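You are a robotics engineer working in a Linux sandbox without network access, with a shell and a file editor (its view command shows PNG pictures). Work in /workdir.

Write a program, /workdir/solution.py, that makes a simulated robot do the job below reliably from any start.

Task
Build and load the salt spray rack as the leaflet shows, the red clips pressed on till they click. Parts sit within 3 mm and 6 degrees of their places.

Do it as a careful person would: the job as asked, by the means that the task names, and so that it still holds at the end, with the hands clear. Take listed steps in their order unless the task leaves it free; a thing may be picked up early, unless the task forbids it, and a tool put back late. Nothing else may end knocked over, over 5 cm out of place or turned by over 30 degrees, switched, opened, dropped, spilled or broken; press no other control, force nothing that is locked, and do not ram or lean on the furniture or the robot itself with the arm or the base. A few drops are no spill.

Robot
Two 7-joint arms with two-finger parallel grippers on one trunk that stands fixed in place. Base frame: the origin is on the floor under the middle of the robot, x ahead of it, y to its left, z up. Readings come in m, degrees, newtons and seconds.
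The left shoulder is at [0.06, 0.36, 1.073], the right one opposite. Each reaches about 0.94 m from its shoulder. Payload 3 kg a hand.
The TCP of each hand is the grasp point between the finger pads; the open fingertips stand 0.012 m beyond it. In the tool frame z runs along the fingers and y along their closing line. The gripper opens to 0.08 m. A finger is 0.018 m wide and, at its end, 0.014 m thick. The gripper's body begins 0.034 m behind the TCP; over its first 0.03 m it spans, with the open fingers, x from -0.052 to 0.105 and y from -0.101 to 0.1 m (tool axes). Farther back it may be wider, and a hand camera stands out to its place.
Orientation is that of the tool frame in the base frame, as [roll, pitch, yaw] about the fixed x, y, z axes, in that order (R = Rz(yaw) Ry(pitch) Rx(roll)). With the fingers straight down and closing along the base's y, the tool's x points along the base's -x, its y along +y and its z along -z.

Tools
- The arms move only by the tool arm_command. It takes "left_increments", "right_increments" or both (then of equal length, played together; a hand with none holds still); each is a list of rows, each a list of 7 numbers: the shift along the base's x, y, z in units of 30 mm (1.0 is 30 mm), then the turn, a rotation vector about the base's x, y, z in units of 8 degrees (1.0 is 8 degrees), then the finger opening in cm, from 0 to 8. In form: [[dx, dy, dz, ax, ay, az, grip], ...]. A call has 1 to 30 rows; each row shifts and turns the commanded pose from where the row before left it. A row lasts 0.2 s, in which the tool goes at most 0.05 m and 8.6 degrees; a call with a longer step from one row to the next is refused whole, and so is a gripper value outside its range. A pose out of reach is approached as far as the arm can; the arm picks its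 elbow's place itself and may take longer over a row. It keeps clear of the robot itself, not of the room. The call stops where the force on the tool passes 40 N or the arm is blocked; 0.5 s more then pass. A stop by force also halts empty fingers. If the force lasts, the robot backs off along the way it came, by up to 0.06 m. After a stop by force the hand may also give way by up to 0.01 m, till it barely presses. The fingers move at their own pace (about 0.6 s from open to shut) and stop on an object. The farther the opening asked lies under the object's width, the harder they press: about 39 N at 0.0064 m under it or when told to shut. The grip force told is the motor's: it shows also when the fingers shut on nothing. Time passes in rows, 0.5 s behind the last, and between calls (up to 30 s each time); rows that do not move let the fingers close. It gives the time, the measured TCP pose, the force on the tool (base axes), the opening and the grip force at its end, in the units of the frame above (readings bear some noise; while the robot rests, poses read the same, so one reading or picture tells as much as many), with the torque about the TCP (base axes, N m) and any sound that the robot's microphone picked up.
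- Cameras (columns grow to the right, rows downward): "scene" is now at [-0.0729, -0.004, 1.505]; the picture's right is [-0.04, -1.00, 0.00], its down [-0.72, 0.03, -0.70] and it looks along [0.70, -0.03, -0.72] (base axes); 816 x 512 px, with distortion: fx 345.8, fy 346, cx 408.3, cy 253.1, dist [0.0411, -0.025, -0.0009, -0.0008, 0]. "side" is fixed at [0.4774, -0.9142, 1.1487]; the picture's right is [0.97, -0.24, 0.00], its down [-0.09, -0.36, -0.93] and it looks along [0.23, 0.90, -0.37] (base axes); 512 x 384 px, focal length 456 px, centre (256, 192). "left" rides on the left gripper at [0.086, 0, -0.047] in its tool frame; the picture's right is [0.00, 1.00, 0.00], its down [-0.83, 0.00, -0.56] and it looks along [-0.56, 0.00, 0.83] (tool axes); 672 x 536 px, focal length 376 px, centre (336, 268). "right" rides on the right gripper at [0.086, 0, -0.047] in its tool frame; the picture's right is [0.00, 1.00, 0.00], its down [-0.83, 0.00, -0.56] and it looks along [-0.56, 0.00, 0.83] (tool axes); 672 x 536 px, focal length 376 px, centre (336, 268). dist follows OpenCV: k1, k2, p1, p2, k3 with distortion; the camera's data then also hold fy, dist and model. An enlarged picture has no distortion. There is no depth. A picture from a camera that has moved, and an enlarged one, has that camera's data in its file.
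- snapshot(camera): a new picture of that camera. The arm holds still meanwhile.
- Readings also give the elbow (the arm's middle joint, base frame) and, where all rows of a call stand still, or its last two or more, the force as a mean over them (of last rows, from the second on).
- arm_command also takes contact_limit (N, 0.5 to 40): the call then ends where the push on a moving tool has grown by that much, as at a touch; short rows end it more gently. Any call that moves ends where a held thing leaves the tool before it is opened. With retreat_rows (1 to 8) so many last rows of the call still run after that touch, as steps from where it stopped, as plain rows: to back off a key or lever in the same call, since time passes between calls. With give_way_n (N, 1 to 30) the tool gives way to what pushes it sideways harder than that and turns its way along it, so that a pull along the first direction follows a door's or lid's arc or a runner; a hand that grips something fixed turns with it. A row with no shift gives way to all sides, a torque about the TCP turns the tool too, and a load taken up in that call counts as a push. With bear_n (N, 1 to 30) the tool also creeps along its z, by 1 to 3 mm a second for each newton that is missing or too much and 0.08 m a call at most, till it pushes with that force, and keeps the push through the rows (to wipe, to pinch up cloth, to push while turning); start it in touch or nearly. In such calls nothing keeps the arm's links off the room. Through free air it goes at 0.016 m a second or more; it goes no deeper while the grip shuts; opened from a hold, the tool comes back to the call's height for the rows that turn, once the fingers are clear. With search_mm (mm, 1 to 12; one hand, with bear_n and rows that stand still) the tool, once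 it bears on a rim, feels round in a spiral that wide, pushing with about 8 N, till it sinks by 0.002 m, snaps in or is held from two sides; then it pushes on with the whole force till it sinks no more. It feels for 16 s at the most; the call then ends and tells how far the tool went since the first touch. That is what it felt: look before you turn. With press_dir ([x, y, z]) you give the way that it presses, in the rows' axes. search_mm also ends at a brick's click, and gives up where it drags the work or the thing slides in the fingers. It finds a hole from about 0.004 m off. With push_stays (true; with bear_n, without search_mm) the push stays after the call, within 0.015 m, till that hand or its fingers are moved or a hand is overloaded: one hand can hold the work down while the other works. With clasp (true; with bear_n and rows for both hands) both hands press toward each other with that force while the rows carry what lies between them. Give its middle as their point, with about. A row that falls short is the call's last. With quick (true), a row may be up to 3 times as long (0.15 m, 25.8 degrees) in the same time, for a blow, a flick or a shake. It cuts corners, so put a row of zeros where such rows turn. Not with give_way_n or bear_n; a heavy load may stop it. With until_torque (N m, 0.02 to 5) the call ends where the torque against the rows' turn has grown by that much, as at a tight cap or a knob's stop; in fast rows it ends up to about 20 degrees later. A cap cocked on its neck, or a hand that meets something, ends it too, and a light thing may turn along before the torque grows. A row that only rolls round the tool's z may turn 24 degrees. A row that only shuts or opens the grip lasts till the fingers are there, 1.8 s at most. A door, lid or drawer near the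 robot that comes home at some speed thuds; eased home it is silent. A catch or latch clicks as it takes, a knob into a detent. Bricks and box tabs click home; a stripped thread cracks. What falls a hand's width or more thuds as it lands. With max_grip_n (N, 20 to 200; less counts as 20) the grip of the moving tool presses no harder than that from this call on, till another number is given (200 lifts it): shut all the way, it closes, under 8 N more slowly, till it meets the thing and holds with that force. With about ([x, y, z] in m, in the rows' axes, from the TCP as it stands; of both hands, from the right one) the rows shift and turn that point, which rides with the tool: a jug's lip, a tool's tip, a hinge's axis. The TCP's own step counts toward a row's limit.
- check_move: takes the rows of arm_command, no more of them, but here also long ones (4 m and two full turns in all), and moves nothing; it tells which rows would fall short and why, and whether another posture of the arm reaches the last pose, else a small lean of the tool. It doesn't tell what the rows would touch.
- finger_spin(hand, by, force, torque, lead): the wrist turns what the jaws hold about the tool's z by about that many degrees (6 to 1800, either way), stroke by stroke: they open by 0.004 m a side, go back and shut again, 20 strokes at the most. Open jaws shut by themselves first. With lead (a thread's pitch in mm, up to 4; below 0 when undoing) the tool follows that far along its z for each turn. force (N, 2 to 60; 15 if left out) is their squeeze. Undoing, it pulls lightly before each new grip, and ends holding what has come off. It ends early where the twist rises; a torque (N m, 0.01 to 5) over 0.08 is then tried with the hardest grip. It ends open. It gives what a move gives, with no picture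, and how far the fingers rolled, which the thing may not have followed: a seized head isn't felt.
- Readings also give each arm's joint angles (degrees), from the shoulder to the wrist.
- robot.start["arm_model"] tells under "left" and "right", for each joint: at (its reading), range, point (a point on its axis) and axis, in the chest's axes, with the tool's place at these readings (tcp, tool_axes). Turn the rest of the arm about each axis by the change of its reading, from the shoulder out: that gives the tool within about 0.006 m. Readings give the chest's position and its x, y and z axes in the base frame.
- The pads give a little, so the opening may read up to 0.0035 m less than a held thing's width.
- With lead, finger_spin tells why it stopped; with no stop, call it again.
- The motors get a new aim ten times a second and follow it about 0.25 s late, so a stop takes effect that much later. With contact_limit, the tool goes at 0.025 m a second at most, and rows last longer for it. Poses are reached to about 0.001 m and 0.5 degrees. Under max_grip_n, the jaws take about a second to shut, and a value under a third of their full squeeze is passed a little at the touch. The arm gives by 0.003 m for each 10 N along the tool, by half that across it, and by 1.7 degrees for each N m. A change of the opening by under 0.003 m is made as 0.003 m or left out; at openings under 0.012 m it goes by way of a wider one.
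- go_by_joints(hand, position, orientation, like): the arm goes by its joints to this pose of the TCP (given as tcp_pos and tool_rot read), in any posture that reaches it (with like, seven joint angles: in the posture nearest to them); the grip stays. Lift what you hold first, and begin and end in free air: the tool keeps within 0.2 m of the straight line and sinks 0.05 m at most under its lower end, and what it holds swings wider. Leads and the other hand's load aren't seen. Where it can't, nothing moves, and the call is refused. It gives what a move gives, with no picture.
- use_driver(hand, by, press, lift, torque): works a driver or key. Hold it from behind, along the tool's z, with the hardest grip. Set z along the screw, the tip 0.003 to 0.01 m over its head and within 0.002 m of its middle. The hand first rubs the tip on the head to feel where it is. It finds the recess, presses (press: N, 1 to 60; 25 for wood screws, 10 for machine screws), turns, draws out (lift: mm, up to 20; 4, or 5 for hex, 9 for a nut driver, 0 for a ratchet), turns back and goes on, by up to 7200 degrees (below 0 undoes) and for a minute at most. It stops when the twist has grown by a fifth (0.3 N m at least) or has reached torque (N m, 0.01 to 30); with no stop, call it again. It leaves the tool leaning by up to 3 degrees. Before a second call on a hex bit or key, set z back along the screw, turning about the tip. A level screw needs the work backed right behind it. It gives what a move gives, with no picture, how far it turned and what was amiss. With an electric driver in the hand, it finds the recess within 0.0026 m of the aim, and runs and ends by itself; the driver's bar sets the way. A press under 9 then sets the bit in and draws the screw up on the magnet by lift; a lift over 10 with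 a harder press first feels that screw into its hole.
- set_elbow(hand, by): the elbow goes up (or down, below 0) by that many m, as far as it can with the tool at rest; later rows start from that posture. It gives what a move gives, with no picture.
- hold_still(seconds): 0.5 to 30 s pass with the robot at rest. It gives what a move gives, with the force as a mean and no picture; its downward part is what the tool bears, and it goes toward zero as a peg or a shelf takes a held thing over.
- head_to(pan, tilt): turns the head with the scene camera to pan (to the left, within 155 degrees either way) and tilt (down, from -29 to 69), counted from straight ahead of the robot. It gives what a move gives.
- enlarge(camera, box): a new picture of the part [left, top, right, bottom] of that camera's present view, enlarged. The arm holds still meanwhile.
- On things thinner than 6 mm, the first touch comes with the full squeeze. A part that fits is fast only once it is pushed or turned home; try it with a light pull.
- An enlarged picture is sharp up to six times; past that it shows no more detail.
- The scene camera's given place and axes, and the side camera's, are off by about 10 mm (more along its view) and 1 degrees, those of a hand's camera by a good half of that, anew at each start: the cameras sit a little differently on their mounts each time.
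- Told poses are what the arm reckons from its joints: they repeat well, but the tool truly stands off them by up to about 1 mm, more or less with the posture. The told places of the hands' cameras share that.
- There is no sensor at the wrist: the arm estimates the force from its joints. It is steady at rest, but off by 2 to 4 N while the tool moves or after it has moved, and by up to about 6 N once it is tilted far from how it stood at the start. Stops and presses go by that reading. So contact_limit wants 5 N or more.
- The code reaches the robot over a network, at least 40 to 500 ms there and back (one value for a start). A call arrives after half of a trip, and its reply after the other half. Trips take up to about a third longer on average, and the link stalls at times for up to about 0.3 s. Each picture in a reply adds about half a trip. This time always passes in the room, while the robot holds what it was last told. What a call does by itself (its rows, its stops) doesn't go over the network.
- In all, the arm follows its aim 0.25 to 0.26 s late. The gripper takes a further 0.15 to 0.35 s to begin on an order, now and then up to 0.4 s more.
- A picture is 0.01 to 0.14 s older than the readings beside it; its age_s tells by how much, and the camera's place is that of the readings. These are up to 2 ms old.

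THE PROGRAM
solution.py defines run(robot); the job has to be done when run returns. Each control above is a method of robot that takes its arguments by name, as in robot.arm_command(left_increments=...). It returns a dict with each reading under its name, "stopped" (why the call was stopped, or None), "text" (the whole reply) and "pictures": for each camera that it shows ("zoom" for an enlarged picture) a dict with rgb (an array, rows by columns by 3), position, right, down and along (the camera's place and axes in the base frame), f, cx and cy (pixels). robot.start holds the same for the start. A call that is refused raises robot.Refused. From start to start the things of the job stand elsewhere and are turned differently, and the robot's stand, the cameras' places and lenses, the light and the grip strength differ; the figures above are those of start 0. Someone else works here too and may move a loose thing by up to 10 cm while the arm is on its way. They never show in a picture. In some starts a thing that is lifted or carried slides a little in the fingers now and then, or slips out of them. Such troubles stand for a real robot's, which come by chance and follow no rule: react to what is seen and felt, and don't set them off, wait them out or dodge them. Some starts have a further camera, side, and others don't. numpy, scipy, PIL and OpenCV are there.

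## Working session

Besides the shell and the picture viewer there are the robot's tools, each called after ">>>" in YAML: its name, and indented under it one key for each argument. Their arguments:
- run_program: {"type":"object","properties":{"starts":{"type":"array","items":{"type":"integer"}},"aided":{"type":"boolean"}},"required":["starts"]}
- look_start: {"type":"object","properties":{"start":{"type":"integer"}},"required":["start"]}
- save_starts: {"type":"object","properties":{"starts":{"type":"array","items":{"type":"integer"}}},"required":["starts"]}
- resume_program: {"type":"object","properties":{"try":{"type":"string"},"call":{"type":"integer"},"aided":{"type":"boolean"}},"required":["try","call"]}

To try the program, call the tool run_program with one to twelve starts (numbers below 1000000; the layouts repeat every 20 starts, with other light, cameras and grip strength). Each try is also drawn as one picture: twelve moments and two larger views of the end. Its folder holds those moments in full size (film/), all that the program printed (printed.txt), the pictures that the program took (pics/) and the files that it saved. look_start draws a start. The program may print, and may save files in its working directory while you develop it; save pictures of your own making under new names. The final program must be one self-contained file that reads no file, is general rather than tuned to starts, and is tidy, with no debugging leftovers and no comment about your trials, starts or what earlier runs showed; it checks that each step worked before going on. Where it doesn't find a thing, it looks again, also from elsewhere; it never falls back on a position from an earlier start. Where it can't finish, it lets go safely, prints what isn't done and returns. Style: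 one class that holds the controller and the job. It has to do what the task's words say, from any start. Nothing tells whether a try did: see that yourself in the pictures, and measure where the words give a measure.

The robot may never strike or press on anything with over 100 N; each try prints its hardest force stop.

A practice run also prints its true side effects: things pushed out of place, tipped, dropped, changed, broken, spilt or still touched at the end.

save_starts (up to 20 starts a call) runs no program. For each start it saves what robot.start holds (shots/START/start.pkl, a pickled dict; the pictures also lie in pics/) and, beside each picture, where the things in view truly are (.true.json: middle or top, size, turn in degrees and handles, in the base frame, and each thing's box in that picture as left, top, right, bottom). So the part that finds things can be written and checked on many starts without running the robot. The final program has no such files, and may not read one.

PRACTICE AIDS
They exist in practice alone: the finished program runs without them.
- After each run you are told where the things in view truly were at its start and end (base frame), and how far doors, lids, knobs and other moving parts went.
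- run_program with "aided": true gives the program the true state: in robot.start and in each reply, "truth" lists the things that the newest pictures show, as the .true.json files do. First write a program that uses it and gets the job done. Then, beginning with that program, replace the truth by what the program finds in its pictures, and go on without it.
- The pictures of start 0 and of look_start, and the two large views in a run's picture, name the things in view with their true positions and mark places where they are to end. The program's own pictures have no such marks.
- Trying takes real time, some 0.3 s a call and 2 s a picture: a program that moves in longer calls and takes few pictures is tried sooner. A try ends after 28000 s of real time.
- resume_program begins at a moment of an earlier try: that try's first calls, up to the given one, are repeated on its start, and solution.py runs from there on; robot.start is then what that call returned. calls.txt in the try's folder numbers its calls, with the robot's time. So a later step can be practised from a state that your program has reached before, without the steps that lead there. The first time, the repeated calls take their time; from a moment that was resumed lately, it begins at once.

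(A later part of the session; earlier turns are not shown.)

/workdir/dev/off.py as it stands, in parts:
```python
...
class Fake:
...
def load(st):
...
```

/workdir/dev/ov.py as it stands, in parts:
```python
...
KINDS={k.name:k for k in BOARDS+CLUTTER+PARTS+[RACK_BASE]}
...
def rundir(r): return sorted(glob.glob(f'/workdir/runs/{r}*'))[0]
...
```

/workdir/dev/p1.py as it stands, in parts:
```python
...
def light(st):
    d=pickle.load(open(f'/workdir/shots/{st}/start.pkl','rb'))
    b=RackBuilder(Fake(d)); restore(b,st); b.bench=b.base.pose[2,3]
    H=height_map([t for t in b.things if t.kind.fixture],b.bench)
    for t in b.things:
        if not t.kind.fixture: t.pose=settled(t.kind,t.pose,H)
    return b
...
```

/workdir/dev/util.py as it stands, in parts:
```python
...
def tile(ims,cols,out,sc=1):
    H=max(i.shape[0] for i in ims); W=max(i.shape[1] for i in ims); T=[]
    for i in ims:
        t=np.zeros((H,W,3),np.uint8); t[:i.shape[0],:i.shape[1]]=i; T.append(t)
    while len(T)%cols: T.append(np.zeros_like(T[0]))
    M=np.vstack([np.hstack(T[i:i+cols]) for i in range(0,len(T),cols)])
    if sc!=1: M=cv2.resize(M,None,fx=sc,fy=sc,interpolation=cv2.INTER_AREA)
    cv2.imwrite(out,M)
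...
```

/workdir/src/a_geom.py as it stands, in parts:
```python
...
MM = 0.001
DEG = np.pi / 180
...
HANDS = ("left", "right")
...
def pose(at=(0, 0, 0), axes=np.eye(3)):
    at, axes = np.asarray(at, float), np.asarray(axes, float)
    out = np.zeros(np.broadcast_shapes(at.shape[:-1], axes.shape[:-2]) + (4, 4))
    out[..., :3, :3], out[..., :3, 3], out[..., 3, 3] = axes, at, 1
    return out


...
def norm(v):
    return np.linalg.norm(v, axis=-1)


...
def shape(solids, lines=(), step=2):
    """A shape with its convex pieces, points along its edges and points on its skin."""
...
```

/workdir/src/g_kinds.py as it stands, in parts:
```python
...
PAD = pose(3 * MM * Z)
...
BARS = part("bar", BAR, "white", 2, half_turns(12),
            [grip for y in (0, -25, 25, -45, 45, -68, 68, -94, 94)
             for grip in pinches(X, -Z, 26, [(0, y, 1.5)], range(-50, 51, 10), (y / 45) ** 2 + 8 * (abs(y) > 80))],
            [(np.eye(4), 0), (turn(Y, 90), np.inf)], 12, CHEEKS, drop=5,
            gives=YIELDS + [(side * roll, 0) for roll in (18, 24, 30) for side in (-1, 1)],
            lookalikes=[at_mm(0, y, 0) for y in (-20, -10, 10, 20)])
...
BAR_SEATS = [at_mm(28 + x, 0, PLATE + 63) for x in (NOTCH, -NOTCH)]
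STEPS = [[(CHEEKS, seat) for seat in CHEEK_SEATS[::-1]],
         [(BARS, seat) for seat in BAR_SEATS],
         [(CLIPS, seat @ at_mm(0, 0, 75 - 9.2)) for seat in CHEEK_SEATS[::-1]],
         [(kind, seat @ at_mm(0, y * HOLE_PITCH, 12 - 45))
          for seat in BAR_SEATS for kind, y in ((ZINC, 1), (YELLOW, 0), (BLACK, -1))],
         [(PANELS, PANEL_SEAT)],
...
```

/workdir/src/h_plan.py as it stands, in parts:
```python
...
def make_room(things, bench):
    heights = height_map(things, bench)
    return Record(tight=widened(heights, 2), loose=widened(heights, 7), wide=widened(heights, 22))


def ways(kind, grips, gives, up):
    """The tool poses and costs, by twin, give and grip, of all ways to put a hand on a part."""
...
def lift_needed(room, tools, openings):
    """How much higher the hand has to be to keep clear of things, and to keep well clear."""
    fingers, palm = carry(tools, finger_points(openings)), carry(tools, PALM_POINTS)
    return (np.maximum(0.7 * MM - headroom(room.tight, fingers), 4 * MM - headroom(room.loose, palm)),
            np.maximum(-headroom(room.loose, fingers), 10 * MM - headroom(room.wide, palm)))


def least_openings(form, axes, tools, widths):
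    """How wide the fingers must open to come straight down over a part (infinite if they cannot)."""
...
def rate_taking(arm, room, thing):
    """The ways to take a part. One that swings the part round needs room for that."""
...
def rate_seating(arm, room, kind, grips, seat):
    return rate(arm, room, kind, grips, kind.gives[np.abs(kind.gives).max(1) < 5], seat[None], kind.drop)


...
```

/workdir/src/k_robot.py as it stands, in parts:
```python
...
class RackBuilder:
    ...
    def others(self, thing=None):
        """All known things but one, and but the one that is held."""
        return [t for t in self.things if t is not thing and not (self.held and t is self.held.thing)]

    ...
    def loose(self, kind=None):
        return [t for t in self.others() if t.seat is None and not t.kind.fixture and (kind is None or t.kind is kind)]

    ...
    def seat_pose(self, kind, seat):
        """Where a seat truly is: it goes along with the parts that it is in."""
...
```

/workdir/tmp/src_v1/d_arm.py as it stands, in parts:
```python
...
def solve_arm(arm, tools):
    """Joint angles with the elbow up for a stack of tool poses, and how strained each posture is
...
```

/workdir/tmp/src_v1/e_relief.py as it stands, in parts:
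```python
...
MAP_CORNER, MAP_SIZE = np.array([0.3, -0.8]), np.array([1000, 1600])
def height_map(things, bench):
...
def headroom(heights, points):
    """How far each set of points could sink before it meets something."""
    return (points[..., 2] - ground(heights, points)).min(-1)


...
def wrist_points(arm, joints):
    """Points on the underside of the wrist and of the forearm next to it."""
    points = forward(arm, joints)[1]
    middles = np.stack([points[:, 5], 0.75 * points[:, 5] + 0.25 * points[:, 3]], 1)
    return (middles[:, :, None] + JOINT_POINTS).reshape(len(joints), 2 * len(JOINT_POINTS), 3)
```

```bash
cd /workdir; awk '/CHECKPOINT 93/{c=1} /CHECKPOINT 157/{c=0} c' runs/017_start20/log.txt | grep -v "look\|go_by" | cut -c1-200 | grep -v "op 0.0796\|op 0.08 " | head -60; OMP_NUM_THREADS=1 python dev/ov.py 017_start20 95 106 110 112 116 119 2>&1 | tail -1; ls runs/017_start20/v1[0-4]*.fits runs/017_start20/v9*.fits
```

```text
CHECKPOINT 93
TAKE left clip cost 13.4 lean 21 give [4 0] lift 5.0 open 28 at [0.671 0.103 0.77 ]
  #94 286s arm_c l n=16  pos [0.6704, 0.1034, 0.8009] F [2.1, -0.8, 1.2] op 0.0273 gf 0.0 j [0, 51, 24, 86, -4, 59, -68] |   
   confirm clip share 0.47 moved [ 0.7  0.1 -0. ] [ 0.3 -2.8 -0.2]
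SETBACK #95 the clip is not where it was
  #96 289s arm_c l n=5  pos [0.6711, 0.1042, 0.8307] F [0.9, -0.8, 1.0] op 0.0273 gf 0.0 j [0, 48, 24, 87, -3, 62, -67] |   
CHECKPOINT 96
  #97 294s arm_c l n=19  pos [0.7324, 0.1306, 0.9341] F [1.0, -0.3, 1.0] op 0.0798 gf 0.1 j [-8, 43, 36, 83, -26, 64, -147] |   
  #99 299s arm_c l n=17  pos [0.6605, 0.2014, 0.9342] F [1.5, -2.0, 0.6] op 0.0798 gf 0.1 j [-8, 23, 24, 111, -10, 48, -68] |   
  #101 304s arm_c l n=21  pos [0.6016, 0.0942, 0.9341] F [1.2, -1.0, 1.4] op 0.0798 gf 0.0 j [19, 19, 8, 116, -6, 45, 61] |   
TAKE right clip cost 21.4 lean 0 give [0 0] lift 0.0 open 19 at [0.668 0.102 0.762]
  #103 326s arm_c l n=20  pos [0.4188, 0.4508, 1.0737] F [0.9, -1.2, -0.4] op 0.0798 gf 0.1 j [4, -33, -17, 149, -11, 63, -65] |   
  #105 336s arm_c r n=30  pos [0.659, -0.0264, 0.8646] F [-0.4, -0.7, 0.6] op 0.0189 gf 0.1 j [13, 40, 19, 95, -16, 48, -11] |   
  #106 340s arm_c r n=16  pos [0.669, 0.1011, 0.7923] F [0.7, -0.6, 0.5] op 0.0189 gf 0.0 j [23, 64, 23, 64, -25, 58, -43] |   
   confirm clip share 0.92 moved [-0.3  4.1 -0.1] [-0.1 -1.2 -0.7]
  #108 343s arm_c r n=8 {'contact_limit': 7} pos [0.6681, 0.1052, 0.7612] F [0.6, -1.1, -0.3] op 0.0189 gf 0.1 j [24, 67, 22, 63, -26, 54, -42] |   
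  #109 345s arm_c r n=1 {'max_grip_n': 200} pos [0.6681, 0.1052, 0.7612] F [0.7, -1.0, -0.1] op 0.0105 gf 30.1 j [24, 67, 22, 63, -26, 54, -42] |   
  #110 348s arm_c r n=10  pos [0.6681, 0.1051, 0.8109] F [-0.4, -0.2, -1.3] op 0.0105 gf 29.8 j [23, 61, 23, 66, -25, 56, -42] |   
   held clip share 0.77 moved [0.2 0.5 2.2] [ 4.3 -1.1 -0.5]
PUT  park cost 21.5 lean 4 give [0 0] lift 0.0 open 19 at [ 0.576 -0.557  0.755]
  #112 358s arm_c r n=30  pos [0.5767, -0.5567, 0.7751] F [0.4, -1.7, -1.0] op 0.0105 gf 30.2 j [-16, 32, -4, 123, 11, 28, 29] |   
  #113 359s arm_c r n=1  pos [0.5778, -0.5572, 0.7751] F [0.0, -1.5, -1.1] op 0.0105 gf 29.6 j [-17, 32, -4, 123, 12, 28, 28] |   
   held clip share 0.78 moved [0.7 0.3 1. ] [ 0.1 -2.7  1.6]
  #115 363s arm_c r n=10 {'contact_limit': 6} pos [0.5777, -0.5565, 0.7579] F [0.9, -1.6, -0.2] op 0.0105 gf 29.8 j [-15, 35, -5, 121, 11, 28, 31] | stopped in row 10 (right hand): the force on the to
  #116 365s arm_c r n=1  pos [0.5776, -0.5565, 0.758] F [0.7, -1.5, 0.1] op 0.0183 gf 0.2 j [-15, 35, -5, 121, 11, 28, 31] |   
  #117 366s arm_c r n=4  pos [0.5774, -0.5565, 0.7902] F [-0.5, -0.1, -1.1] op 0.0183 gf 0.1 j [-14, 30, -6, 122, 10, 32, 32] |   
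CHECKPOINT 117
TAKE right clip cost 15.4 lean 40 give [0 0] lift 0.0 open 19 at [ 0.605 -0.605  0.759]
  #118 386s arm_c r n=13  pos [0.606, -0.6053, 0.7894] F [1.9, -0.6, -0.4] op 0.0183 gf 0.0 j [-29, 53, -1, 80, 20, 84, 21] |   
   confirm clip share 0.89 moved [-1.1  0.9  0.1] [ 0.6  0.6 -1.3]
  #120 389s arm_c r n=8 {'contact_limit': 7} pos [0.6045, -0.6052, 0.7577] F [1.7, -1.5, 0.6] op 0.0183 gf 0.1 j [-30, 57, -1, 78, 20, 83, 21] |   
  #121 391s arm_c r n=1 {'max_grip_n': 200} pos [0.6045, -0.6053, 0.7578] F [1.8, -1.6, 0.6] op 0.0102 gf 29.4 j [-30, 57, -1, 78, 20, 83, 21] |   
  #122 393s arm_c r n=10  pos [0.6044, -0.6051, 0.8077] F [0.6, -1.3, -0.1] op 0.0 gf 21.3 j [-29, 51, -2, 80, 20, 86, 22] | stopped in row 10 (right hand): the held thing left the tool; the commanded
SETBACK #122 the clip did not come up
  #123 395s arm_c r n=5  pos [0.6042, -0.6049, 0.8379] F [0.8, -1.8, 0.3] op 0.0 gf 21.4 j [-29, 48, -2, 81, 20, 88, 23] |   
CHECKPOINT 123
  #124 399s arm_c r n=13  pos [0.5864, -0.5359, 0.9343] F [-0.9, -0.4, -0.6] op 0.0795 gf 0.0 j [-10, 12, -9, 126, 1, 42, 56] |   
  #126 404s arm_c r n=21  pos [0.5544, -0.6556, 0.934] F [0.4, -0.3, 0.3] op 0.0795 gf 0.1 j [-31, 15, 0, 121, 3, 44, -78] |   
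  #128 410s arm_c r n=17  pos [0.6541, -0.6559, 0.9343] F [0.2, -0.4, 0.6] op 0.0795 gf 0.0 j [-38, 30, 13, 98, -7, 55, -157] |   
TAKE right clip cost 15.9 lean 40 give [0 0] lift 0.0 open 19 at [ 0.59  -0.638  0.757]
  #130 435s arm_c r n=30  pos [0.5933, -0.6384, 0.8328] F [2.3, -1.9, 0.6] op 0.0183 gf 0.0 j [-23, 50, -13, 78, 23, 91, 7] |   
  #131 437s arm_c r n=7  pos [0.5911, -0.6376, 0.7865] F [2.3, -0.9, -0.1] op 0.0183 gf 0.1 j [-23, 56, -13, 76, 24, 89, 12] |   
   confirm clip share 0.93 moved [-0.  -0.1  0.3] [ 0.2  0.3 -0. ]
  #133 440s arm_c r n=8 {'contact_limit': 7} pos [0.5911, -0.6381, 0.7562] F [1.3, -0.8, 0.4] op 0.0183 gf 0.0 j [-24, 60, -12, 73, 24, 88, 12] |   
  #134 442s arm_c r n=1 {'max_grip_n': 200} pos [0.5911, -0.638, 0.7563] F [1.3, -0.9, 0.6] op 0.0105 gf 30.1 j [-24, 60, -12, 73, 24, 88, 12] |   
  #135 445s arm_c r n=10  pos [0.5911, -0.638, 0.8066] F [1.6, -0.9, 0.1] op 0.0105 gf 30.1 j [-23, 54, -13, 76, 24, 91, 13] |   
   held clip share 0.91 moved [-0.   0.1  0.2] [0.3 0.3 0.1]
PUT  park cost 14.9 lean 50 give [0 0] lift 0.0 open 19 at [ 0.574 -0.516  0.814]
  #137 455s arm_c r n=30  pos [0.574, -0.522, 0.8821] F [1.2, -0.5, 1.0] op 0.0105 gf 29.7 j [-39, 47, 25, 83, -6, 103, -156] |   
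  #138 457s arm_c r n=7  pos [0.574, -0.5168, 0.8337] F [1.3, -0.4, 0.6] op 0.0105 gf 29.9 j [-39, 52, 25, 82, -7, 99, -162] |   
   held clip share 0.91 moved [-0.1  0.2  0. ] [0.5 0.1 0.2]
  #140 461s arm_c r n=10 {'contact_limit': 6} pos [0.5747, -0.5162, 0.8133] F [1.0, -1.2, 0.9] op 0.0105 gf 30.1 j [-38, 54, 24, 82, -8, 98, -162] |   
  #141 463s arm_c r n=1  pos [0.5747, -0.5162, 0.8134] F [1.3, -1.2, 0.9] op 0.0186 gf 0.0 j [-38, 54, 24, 82, -8, 98, -162] |   
  #142 465s arm_c r n=5  pos [0.5747, -0.516, 0.8575] F [1.4, -0.8, 1.6] op 0.0186 gf 0.1 j [-39, 49, 26, 83, -7, 101, -161] |   
CHECKPOINT 142
TAKE right clip cost 5.4 lean 50 give [-4  0] lift 0.0 open 24 at [ 0.564 -0.516  0.787]
  #143 477s arm_c r n=30  pos [0.5695, -0.5164, 0.8736] F [2.4, -1.5, -0.9] op 0.0234 gf 0.0 j [-31, 24, 4, 117, 36, 63, -21] |   
  #144 481s arm_c r n=18  pos [0.5651, -0.5153, 0.8582] F [0.7, -0.4, -0.8] op 0.0234 gf 0.0 j [-30, 23, 0, 126, 64, 58, 42] |   
   confirm clip share 0.87 moved [ 0.1 -0.3  0.1] [ 0.2  0.3 -0.2]
  #146 487s arm_c r n=19 {'contact_limit': 7} pos [0.5652, -0.5166, 0.7863] F [1.5, 0.0, -0.3] op 0.0234 gf 0.1 j [-30, 33, 1, 122, 68, 55, 36] |   
FileNotFoundError: [Errno 2] No such file or directory: '/workdir/runs/017_start20/v106.pkl'
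runs/017_start20/v107.fits
runs/017_start20/v111.fits
runs/017_start20/v114.fits
runs/017_start20/v119.fits
runs/017_start20/v132.fits
runs/017_start20/v136.fits
runs/017_start20/v139.fits
runs/017_start20/v145.fits
runs/017_start20/v149.fits
runs/017_start20/v93.fits
runs/017_start20/v95.fits
```

```bash
cd /workdir; OMP_NUM_THREADS=1 python dev/ov.py 017_start20 95 107 111 119 127 132
```

```text
(no output)
```

View /workdir/tmp/a.png

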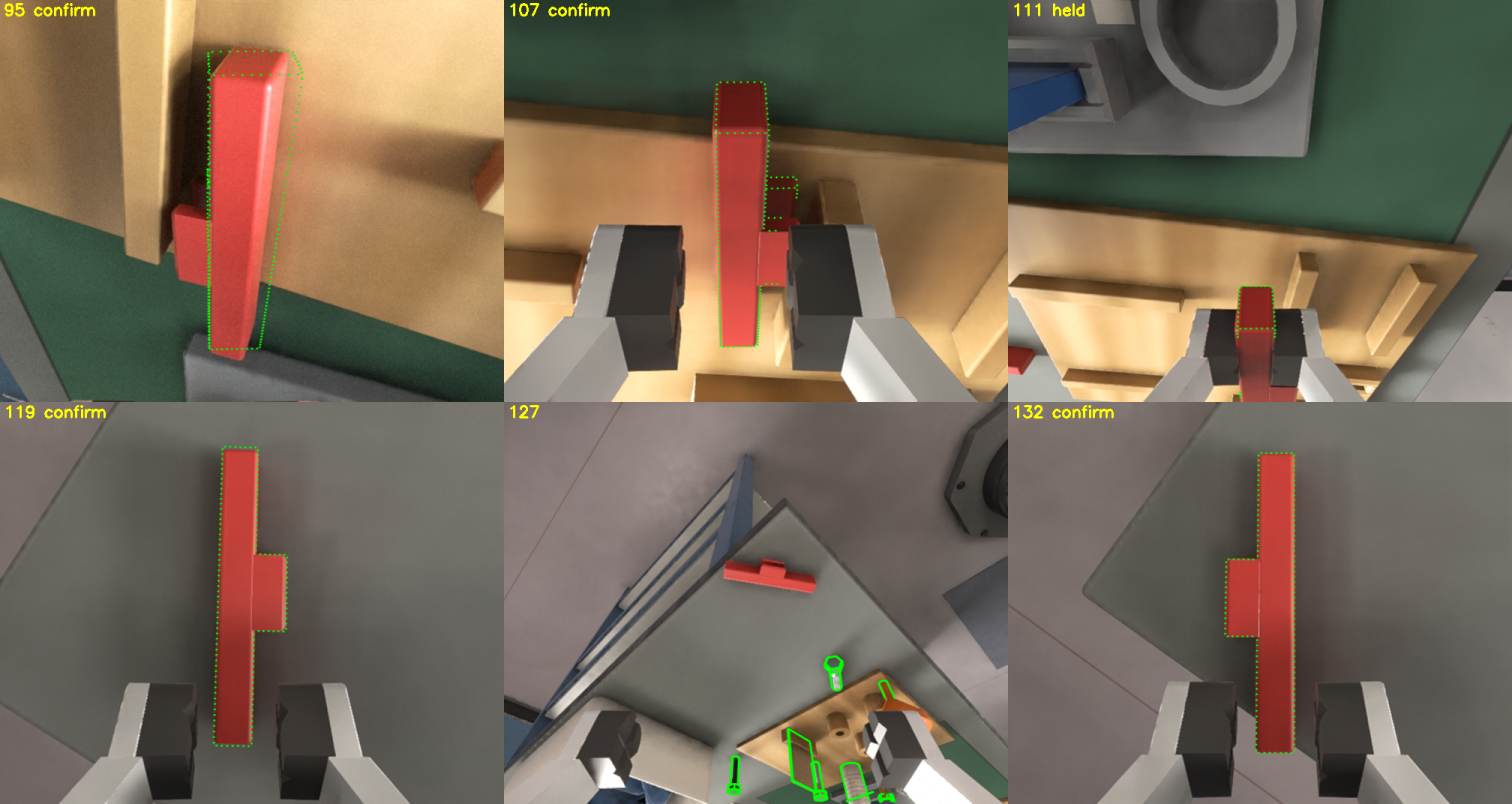

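```bash
cd /workdir/dev; cat > ck.py <<'E'
from p1 import *
from ov import rundir, KINDS, getview
SEATS=[s for step in STEPS for _,s in step]
def fromck(r,n=None):
    run=rundir(r); n=n or max(int(os.path.basename(f)[2:-4]) for f in glob.glob(run+'/ck*.pkl'))
    d=pickle.load(open(f'{run}/ck{n}.pkl','rb')); b=RackBuilder(Fake(d['start0']))
    b.things=[Record(kind=KINDS[k],shape=KINDS[k].shape,pose=p,seat=None if i is None else SEATS[i]) for k,p,i in d['things']]; b.base=b.things[0]; b.bench=d['bench']
    b.lenses={h:Record(**l) for h,l in d['lenses'].items()}; b.search=lambda kind:None
    return b
def why(b,t,hand,top=5):
    k=t.kind; room=make_room(b.others(t),b.bench); arm=b.arms[hand]
    tools,costs=ways(k,k.grips,k.gives,t.pose[2,:3])
    lean=np.arccos(np.clip(-(t.pose@tools)[...,2,2],-1,1))/DEG
    tw,gi,gr=np.nonzero(lean<68); T=tools[tw,gi,gr]; s0=' %s %s at %s up %s: lean ok %d'%(hand,k.name,np.round(t.pose[:3,3],3),np.round(t.pose[2,:3],2),len(T))
    if not len(T): print(s0); return
    j,s=solve_arm(arm,t.pose@T); ok=np.isfinite(s); s0+=' reach ok %d'%ok.sum()
    tw,gi,gr,T,s,j=tw[ok],gi[ok],gr[ok],T[ok],s[ok],j[ok]
    op=least_openings(k.shape,t.pose[:3,:3],T,k.grips.widths[gr]); ok=np.isfinite(op); print(s0,' own ok',ok.sum())
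    tw,gi,gr,T,s,op,j=tw[ok],gi[ok],gr[ok],T[ok],s[ok],op[ok],j[ok]
    if not len(T): return
    nd,_=lift_needed(room,t.pose@T,op); spare=headroom(room.wide, wrist_points(arm, j))
    for i in np.argsort(nd)[:top]: print('  need %.1f op %.0f give %s grip at %s lean %.0f strain %.1f spare %.0f'%(nd[i]*1000,op[i]*1000,k.gives[gi[i]],np.round((T[i]@PAD)[:3,3]*1000),lean[tw[i],gi[i],gr[i]],s[i],spare[i]*1000))
    o=rate_taking(arm,room,t); print('  finite',np.isfinite(o.cost).sum(),len(o.cost),np.round(np.sort(o.cost)[:5],1))
def near(b,name,xy): return min([t for t in b.things if t.kind.name==name],key=lambda t:norm(t.pose[:2,3]-xy))
def topmap(b,scale=0.9):
    H=height_map(b.things,b.bench)-b.bench; c=np.rint((b.base.pose[:2,3]-MAP_CORNER)/MM).astype(int)
    im=cv2.applyColorMap(np.clip(np.sqrt(H/0.1)*255,0,255).astype(np.uint8),cv2.COLORMAP_TURBO)[c[0]-260:c[0]+300,max(0,c[1]-680):c[1]+680][::-1,::-1]
    return cv2.resize(im,None,fx=scale,fy=scale)
E
cat > t24.py <<'E'
from ck import *
b=fromck('017_start22'); t=b.loose(BARS)[0]; why(b,t,'left')
room=make_room(b.others(t),b.bench)
for h in HANDS:
    o=rate_seating(b.arms[h],room,BARS,BARS.grips,b.seat_pose(BARS,BAR_SEATS[0])); print(h,np.isfinite(o.cost).sum())
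ims=[topmap(b,0.55)]
for st,name,xy,hand in((1,'bar',(0.927,0.231),'left'),(18,'bar',(0.895,0.139),'left'),(3,'black bolt',(0.84,-0.295),'right'),(14,'funnel',(0.885,-0.281),'right'),(13,'bar',(0.93,0.3),'left')):
    b=light(st); t=near(b,name,xy); print(st); ims.append(topmap(b,0.55))
    if name=='bar': b.things=[o for o in b.things if o is t or o.kind.name not in('cheek','bar')]
    if name=='funnel': b.things=[o for o in b.things if o is t or o.kind.fixture]
    why(b,t,hand,3)
ims=[cv2.resize(i,ims[0].shape[1::-1]) for i in ims]
tile(ims,2,'/workdir/tmp/a.png',1)
E
OMP_NUM_THREADS=1 python t24.py
```

```text
 left bar at [0.868 0.225 0.758] up [-0. -0.  1.]: lean ok 10890 reach ok 2950  own ok 2320
  need -13.3 op 70 give [  4 -45] grip at [ -0. -94.  13.] lean 20 strain 0.1 spare 133
  need -13.3 op 70 give [ -4 -45] grip at [ -0. -94.  13.] lean 20 strain 0.1 spare 133
  need -12.2 op 70 give [  8 -45] grip at [ -0. -94.  13.] lean 21 strain 0.1 spare 126
  need -12.2 op 70 give [ -8 -45] grip at [  0. -94.  13.] lean 21 strain 0.1 spare 126
  need -10.8 op 50 give [  0 -30] grip at [ -0. -94.  12.] lean 10 strain 1.2 spare 156
  finite 1541 2055 [3.1 3.1 3.2 3.2 3.4]
left 0
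right 45
1
 left bar at [0.927 0.231 0.739] up [-0. -0.  1.]: lean ok 10890 reach ok 563  own ok 498
  need 2.6 op 70 give [  4 -45] grip at [ -0. -94.  14.] lean 40 strain 4.4 spare 99
  need 3.8 op 38 give [-8  0] grip at [  0. -94.  13.] lean 21 strain 3.3 spare 138
  need 5.1 op 58 give [  8 -45] grip at [ -0. -94.  14.] lean 41 strain 1.9 spare 97
  finite 1 53 [21.7  inf  inf  inf  inf]
18
 left bar at [0.895 0.139 0.746] up [-0.4   0.    0.92]: lean ok 10890 reach ok 46  own ok 20
  need 3.3 op 70 give [-12  45] grip at [ 0. 94. 14.] lean 51 strain 1.4 spare 90
  need 7.0 op 70 give [-12  45] grip at [ 0. 68. 14.] lean 51 strain 1.6 spare 82
  need 8.0 op 70 give [-8 45] grip at [ 0. 68. 14.] lean 52 strain 2.2 spare 82
  finite 1 11 [42.6  inf  inf  inf  inf]
3
 right black bolt at [ 0.84  -0.295  0.745] up [-0.   -1.    0.07]: lean ok 1225 reach ok 392  own ok 359
  need 27.2 op 44 give [  0 -45] grip at [ 4. -7. 29.] lean 44 strain 0.6 spare 7
  need 28.5 op 56 give [  0 -45] grip at [ 0. -5. 29.] lean 4 strain 2.7 spare 82
  need 29.4 op 56 give [ 0 45] grip at [-1. -6. 29.] lean 17 strain 0.0 spare 63
  finite 0 0 []
14
 right funnel at [ 0.885 -0.281  0.746] up [-0.06  0.92  0.39]: lean ok 264 reach ok 40  own ok 12
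  need 17.4 op 73 give [0 0] grip at [ 0.  0. 52.] lean 46 strain 0.8 spare 81
  need 18.4 op 73 give [0 0] grip at [ 0.  0. 54.] lean 37 strain 0.4 spare 84
  need 18.4 op 73 give [0 0] grip at [ 0.  0. 54.] lean 37 strain 0.4 spare 84
  finite 0 2 [inf inf]
13
 left bar at [0.902 0.166 0.74 ] up [0. 0. 1.]: lean ok 10890 reach ok 707  own ok 571
  need -0.8 op 43 give [ 0 15] grip at [  0. -94.  14.] lean 40 strain 4.6 spare 112
  need -0.8 op 50 give [ 0 30] grip at [  0. -94.  14.] lean 30 strain 2.7 spare 117
  need -0.8 op 50 give [ 0 30] grip at [  0. -94.  14.] lean 40 strain 0.7 spare 105
  finite 14 204 [19.3 20.1 20.2 20.8 21.3]/workdir/dev/ck.py:27: RuntimeWarning: invalid value encountered in sqrt
  im=cv2.applyColorMap(np.clip(np.sqrt(H/0.1)*255,0,255).astype(np.uint8),cv2.COLORMAP_TURBO)[c[0]-260:c[0]+300,max(0,c[1]-680):c[1]+680][::-1,::-1]
/workdir/dev/ck.py:27: RuntimeWarning: invalid value encountered in cast
  im=cv2.applyColorMap(np.clip(np.sqrt(H/0.1)*255,0,255).astype(np.uint8),cv2.COLORMAP_TURBO)[c[0]-260:c[0]+300,max(0,c[1]-680):c[1]+680][::-1,::-1]
```

View /workdir/tmp/a.png

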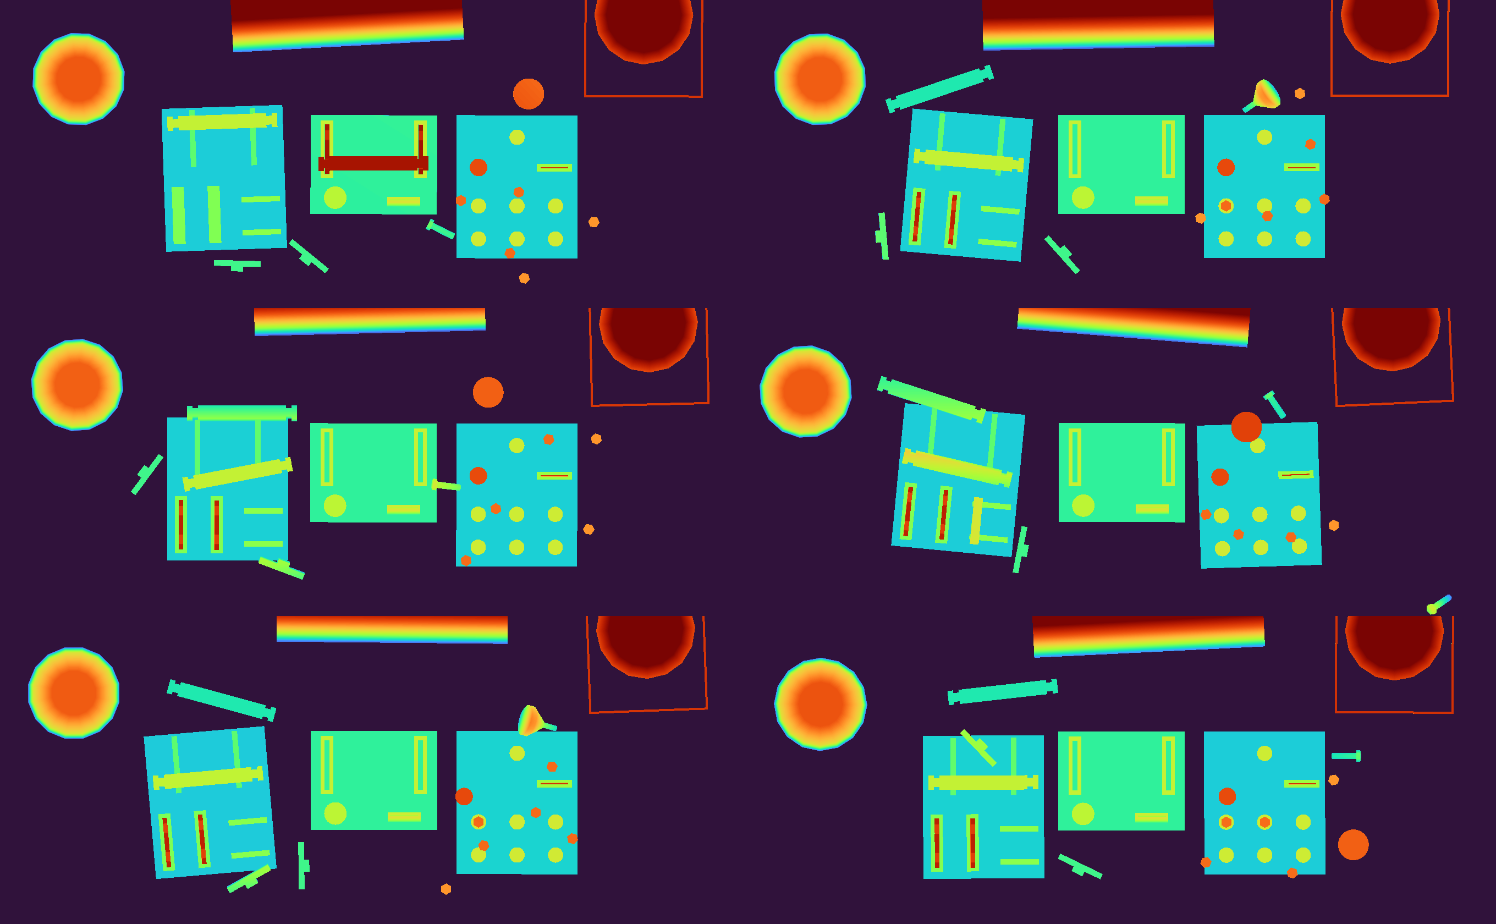

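```bash
cd /workdir; awk '/CHECKPOINT 81/{c=1} /CHECKPOINT 135/{c=0} c' runs/017_start31/log.txt | grep -v "look\|go_by" | sed 's/ j \[[^]]*\]//; s/arm_c //; s/, .press_dir[^}]*//' | cut -c1-190 | head -70; OMP_NUM_THREADS=1 python dev/ov.py 017_start31 89 104 108 110 117 120
```

```text
CHECKPOINT 81
TAKE left bar cost 2.2 lean 20 give [0 0] lift 0.0 open 34 at [0.807 0.407 0.774]
  #82 238s l n=21  pos [0.8065, 0.4071, 0.8044] F [0.3, 0.2, 1.5] op 0.034 gf 0.0 |   
   confirm bar share 0.95 moved [-0.3 -0.9  0.1] [-0.1 -0.   0. ]
  #84 241s l n=8 {'contact_limit': 7} pos [0.8074, 0.4054, 0.7735] F [0.7, -0.6, 1.7] op 0.034 gf 0.0 |   
  #85 242s l n=1 {'max_grip_n': 200} pos [0.8073, 0.4057, 0.7735] F [1.1, -1.3, 0.5] op 0.0253 gf 37.9 |   
  #86 245s l n=10  pos [0.8077, 0.4055, 0.8237] F [0.8, -1.8, 0.1] op 0.0253 gf 38.0 |   
   held bar share 0.90 moved [-0.  -0.1  0.1] [ 0.   0.4 -0.1]
PUT  seat cost 1.7 lean 21 give [4 0] lift 0.0 open 38 at [0.844 0.101 0.832]
  #88 250s l n=16  pos [0.8432, 0.1004, 0.8562] F [0.1, -0.6, -1.1] op 0.0253 gf 38.1 |   
   held bar share 0.90 moved [-0.  0.  0.] [ 0.  -0.1  0.1]
   base base share 0.82 moved [-0.4  0.4  0.3] [-0.   0.   0.2]
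   host cheek share 0.84 moved [-0.6  0.3  0. ] [-0.3 -0.4 -0. ]
   host cheek share 0.41 moved [-0.   0.2 -0. ] [-0.1 -0.  -0. ]
  #90 252s l n=6  pos [0.8437, 0.1017, 0.8477] F [0.0, -0.7, -0.4] op 0.0253 gf 38.1 |   
  #91 255s l n=8 {'contact_limit': 10} pos [0.8433, 0.1022, 0.8388] F [-0.5, -0.2, 1.2] op 0.0254 gf 37.9 | stopped in row 8 (left hand): the force on the tool changed by as much as was aske
   inserted short 6.5 miss [ 0.  -0.6 -6.5] [-1.2  0.2  0.4]
  #92 263s l n=2 {'bear_n': 9, 'search_mm': 4} pos [0.8408, 0.1003, 0.8348] F [1.8, -0.5, 1.2] op 0.0254 gf 38.3 | stopped in row 2 (left hand): it sank and bears again, or is held from two 
   inserted short 2.5 miss [ 2.5  1.3 -2.5] [ 0.4  0.7 -2. ]
  #93 266s l n=8  pos [0.8437, 0.1015, 0.8659] F [0.5, -0.7, -0.5] op 0.0254 gf 38.2 |   
SETBACK #93 the bar did not go in
  #94 268s l n=5  pos [0.8437, 0.1012, 0.8961] F [0.3, 0.1, -0.5] op 0.0254 gf 38.0 |   
PUT  seat cost 1.7 lean 21 give [4 0] lift 0.0 open 38 at [0.843 0.102 0.832]
  #95 270s l n=8  pos [0.8433, 0.1017, 0.8569] F [0.3, 0.7, 0.9] op 0.0254 gf 37.5 |   
   held bar share 0.90 moved [-0.1  0.2  0.1] [ 1.6  0.7 -1. ]
   base base share 0.83 moved [ 0.4  1.1 -0. ] [ 0.   0.  -0.2]
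   host cheek share 0.86 moved [-0.1  0.2  0. ] [-0.2 -0.2  0. ]
   host cheek share 0.50 moved [-0.  -0.4 -0. ] [ 0.2 -0.  -0. ]
  #97 273s l n=6  pos [0.8435, 0.1027, 0.8475] F [0.4, -0.5, 0.8] op 0.0254 gf 38.6 |   
  #98 276s l n=8 {'contact_limit': 10} pos [0.8441, 0.1005, 0.8392] F [0.6, 0.0, -0.3] op 0.0255 gf 38.1 | stopped in row 8 (left hand): the force on the tool changed by as much as was asked
   inserted short 7.1 miss [-0.5  1.8 -7.1] [-0.6 -0.1  0.5]
  #99 279s l n=2 {'bear_n': 9, 'search_mm': 4} pos [0.8438, 0.1016, 0.8324] F [-1.1, 0.3, 1.8] op 0.0254 gf 37.5 | stopped in row 2 (left hand): it sank and bears again, or is held from two 
   inserted short 0.3 miss [-0.2  0.7 -0.3] [ 1.4 -0.3  0.8]
  #100 280s l n=1  pos [0.8438, 0.1018, 0.8324] F [-0.7, 0.5, 1.3] op 0.0384 gf 0.0 |   
  #101 282s l n=4  pos [0.8437, 0.1016, 0.8645] F [0.3, -1.5, 1.9] op 0.0384 gf 0.0 |   
   base base share 0.83 moved [ 0.2  0.1 -0.1] [ 0.  0. -0.]
   sits bar share 0.94 moved [ 0.3 -0.4 -0.2] [-0.1  0.3 -0.2]
CHECKPOINT 102
TAKE left bar cost 22.3 lean 28 give [ 4 45] lift 0.0 open 70 at [0.9   0.448 0.764]
  #103 289s l n=19  pos [0.9002, 0.4473, 0.7959] F [0.6, -0.1, 0.6] op 0.0704 gf 0.0 |   
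   confirm bar share 0.94 moved [-0.1 -0.9 -0.4] [-0.5  0.9 -0.3]
  #105 292s l n=8 {'contact_limit': 7} pos [0.9004, 0.4473, 0.7637] F [0.3, -0.8, 2.1] op 0.0704 gf 0.0 |   
  #106 294s l n=1 {'max_grip_n': 200} pos [0.9005, 0.4475, 0.7644] F [1.5, -0.4, 4.7] op 0.0255 gf 38.1 |   
  #107 296s l n=10  pos [0.9003, 0.4476, 0.8135] F [0.7, -1.5, -0.5] op 0.0254 gf 37.7 |   
   held bar share 0.70 moved [ 5.4 -1.6  0.8] [ 0.4 -0.9  2.2]
PUT  seat cost 1.1 lean 33 give [0 0] lift 0.0 open 34 at [0.792 0.134 0.834]
  #109 302s l n=18  pos [0.7926, 0.1341, 0.8569] F [-0.6, -1.4, 0.1] op 0.0254 gf 38.0 |   
   held bar share 0.82 moved [-0.  -0.2  0.1] [-0.1 -0.4 -0.2]
   base base share 0.74 moved [-0.2 -0.2 -0.4] [ 0.1 -0.  -0.2]
   host cheek share 0.79 moved [ 0.4 -1.3  0. ] [ 0.2  0.2 -0.2]
   host cheek share 0.91 moved [ 0.6 -0.  -0.3] [-0.1 -0.3  0.1]
  #111 304s l n=5  pos [0.7926, 0.1332, 0.8497] F [0.7, -0.8, 0.8] op 0.0254 gf 38.4 |   
  #112 306s l n=8 {'contact_limit': 10} pos [0.7934, 0.1322, 0.8458] F [0.0, -1.0, 1.6] op 0.0254 gf 37.9 | stopped in row 5 (left hand): the force on the tool changed by as much as was aske
   inserted short 12.7 miss [ -0.4   1.1 -12.7] [-0.6  0.2  0.1]
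  #113 324s l n=2 {'bear_n': 9, 'search_mm': 4} pos [0.7935, 0.1317, 0.8458] F [1.5, 1.1, 8.1] op 0.0254 gf 37.9 |   the left tool went since the first touch: [-0.0002, -0.0007, 0.0]
   inserted short 12.7 miss [ -0.5   1.6 -12.7] [-0.3  0.5  1.1]
  #114 326s l n=6  pos [0.7916, 0.1318, 0.8621] F [0.7, -1.2, -1.0] op 0.0253 gf 38.3 |   
SETBACK #114 the bar did not go in
  #115 328s l n=5  pos [0.7918, 0.1315, 0.8926] F [0.6, -0.1, 0.6] op 0.0253 gf 38.1 |   
PUT  seat cost 1.1 lean 33 give [0 0] lift 0.0 open 34 at [0.793 0.133 0.833]
  #116 330s l n=7  pos [0.7929, 0.1339, 0.8577] F [0.0, -0.4, 2.3] op 0.0253 gf 38.1 |   
   held bar share 0.77 moved [-1.3 -8.7  6.8] [-4.   0.6 -1.8]
SETBACK #117 the bar slid in the fingers
  #118 333s l n=5  pos [0.7926, 0.133, 0.8871] F [2.4, -0.2, 0.1] op 0.0253 gf 37.8 |   
PUT  seat cost 0.9 lean 29 give [0 0] lift 0.0 open 34 at [0.793 0.142 0.83 ]
  #119 335s l n=7  pos [0.7936, 0.1427, 0.8538] F [1.1, 0.4, 0.4] op 0.0253 gf 37.9 |   
   held bar share 0.85 moved [ 0.   0.2 -1.2] [0.7 0.4 0. ]
   base base share 0.77 moved [ 0.1 -0.  -0.1] [-0.  -0.  -0.1]
   host cheek share 0.76 moved [-0.  -0.4 -0. ] [ 0.1  0.1 -0.1]
   host cheek share 0.92 moved [-0.2 -0.3  0. ] [ 0.  -0.  -0.2]
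```

View /workdir/tmp/a.png

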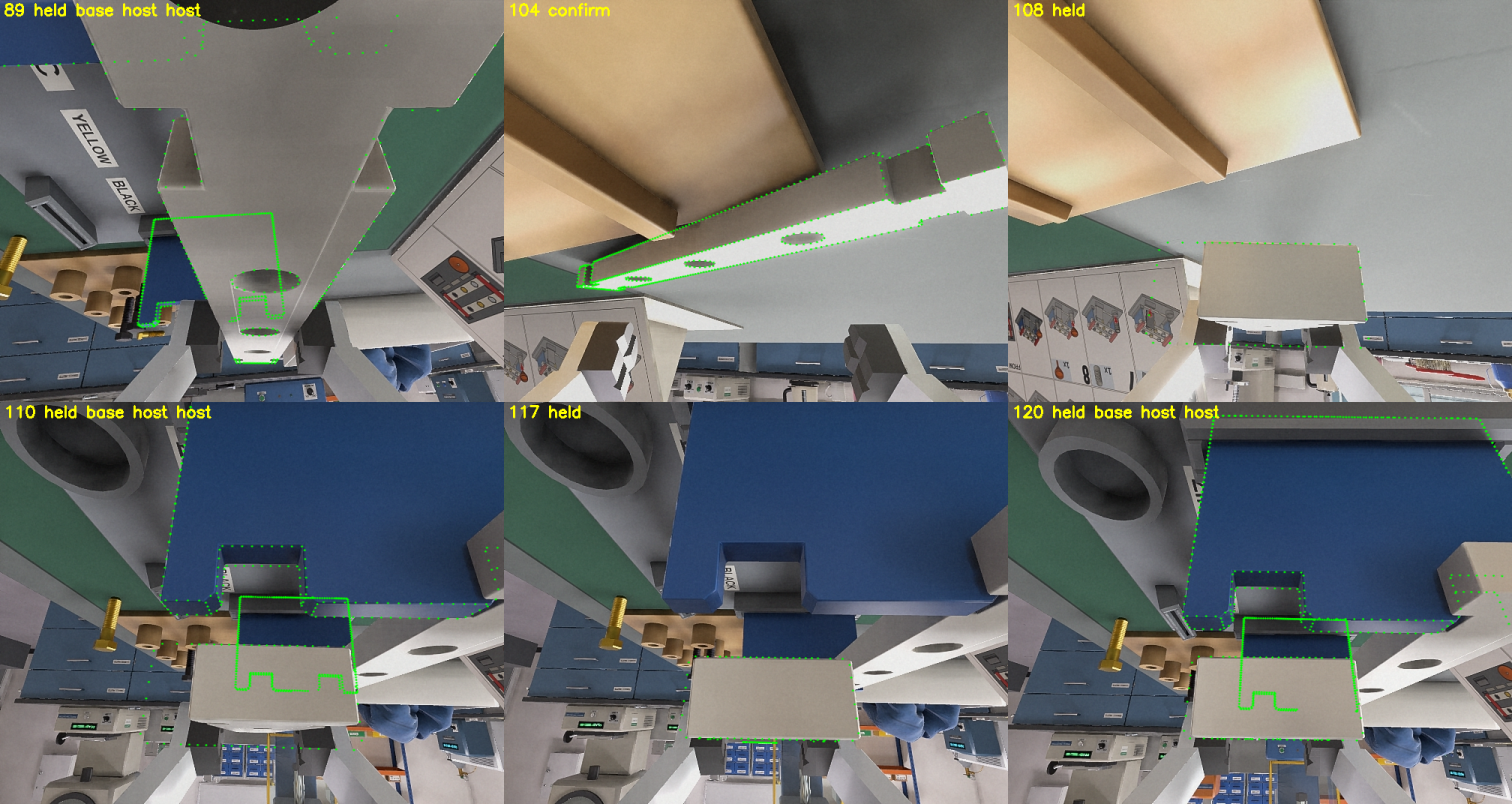

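```bash
cd /workdir && ls && wc -l src/*.py dev/*.py && ls runs | tail -20 && free -m && nproc
```

```text
dev
pics
runs
shots
solution.py
src
start0
tmp
   187 src/a_geom.py
    98 src/b_shapes.py
   183 src/c_vision.py
    64 src/d_arm.py
    64 src/e_relief.py
   145 src/f_search.py
   102 src/g_kinds.py
   182 src/h_plan.py
   708 src/k_robot.py
    10 src/z_run.py
    20 dev/ba.py
     4 dev/build.py
    28 dev/ck.py
    14 dev/ld.py
    39 dev/lib0.py
     9 dev/m1.py
    21 dev/m2.py
    19 dev/m3.py
    25 dev/m4.py
    10 dev/m5.py
    12 dev/mont.py
    53 dev/off.py
    23 dev/ov.py
     6 dev/ov2.py
    40 dev/p1.py
    20 dev/p2.py
    23 dev/rs.py
    30 dev/sm.py
    93 dev/stage1.py
    16 dev/t1.py
     9 dev/t10.py
    39 dev/t11.py
    11 dev/t12.py
    21 dev/t13.py
    27 dev/t14.py
    11 dev/t15.py
    43 dev/t16.py
    24 dev/t17.py
    13 dev/t18.py
    15 dev/t19.py
    16 dev/t2.py
    23 dev/t20.py
    10 dev/t21.py
    10 dev/t22.py
    13 dev/t23.py
    13 dev/t24.py
    16 dev/t3.py
    28 dev/t4.py
    42 dev/t5.py
     6 dev/t6.py
    11 dev/t7.py
    21 dev/t8.py
    19 dev/t9.py
    78 dev/tail_dev.py
    16 dev/tail_survey.py
    57 dev/util.py
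     6 dev/v1.py
    13 dev/v2.py
  2859 total
009_start14
009_start15
009_start16
009_start17
009_start18
009_start19
010_start0
011_start0
012_start0
013_start0
014_start0
015_start0
016_start24
016_start27
016_start30
016_start35
017_start20
017_start22
017_start31
017_start32
               total        used        free      shared  buff/cache   available
Mem:            3984         323        3374          13         510        3661
Swap:              0           0           0
2
```

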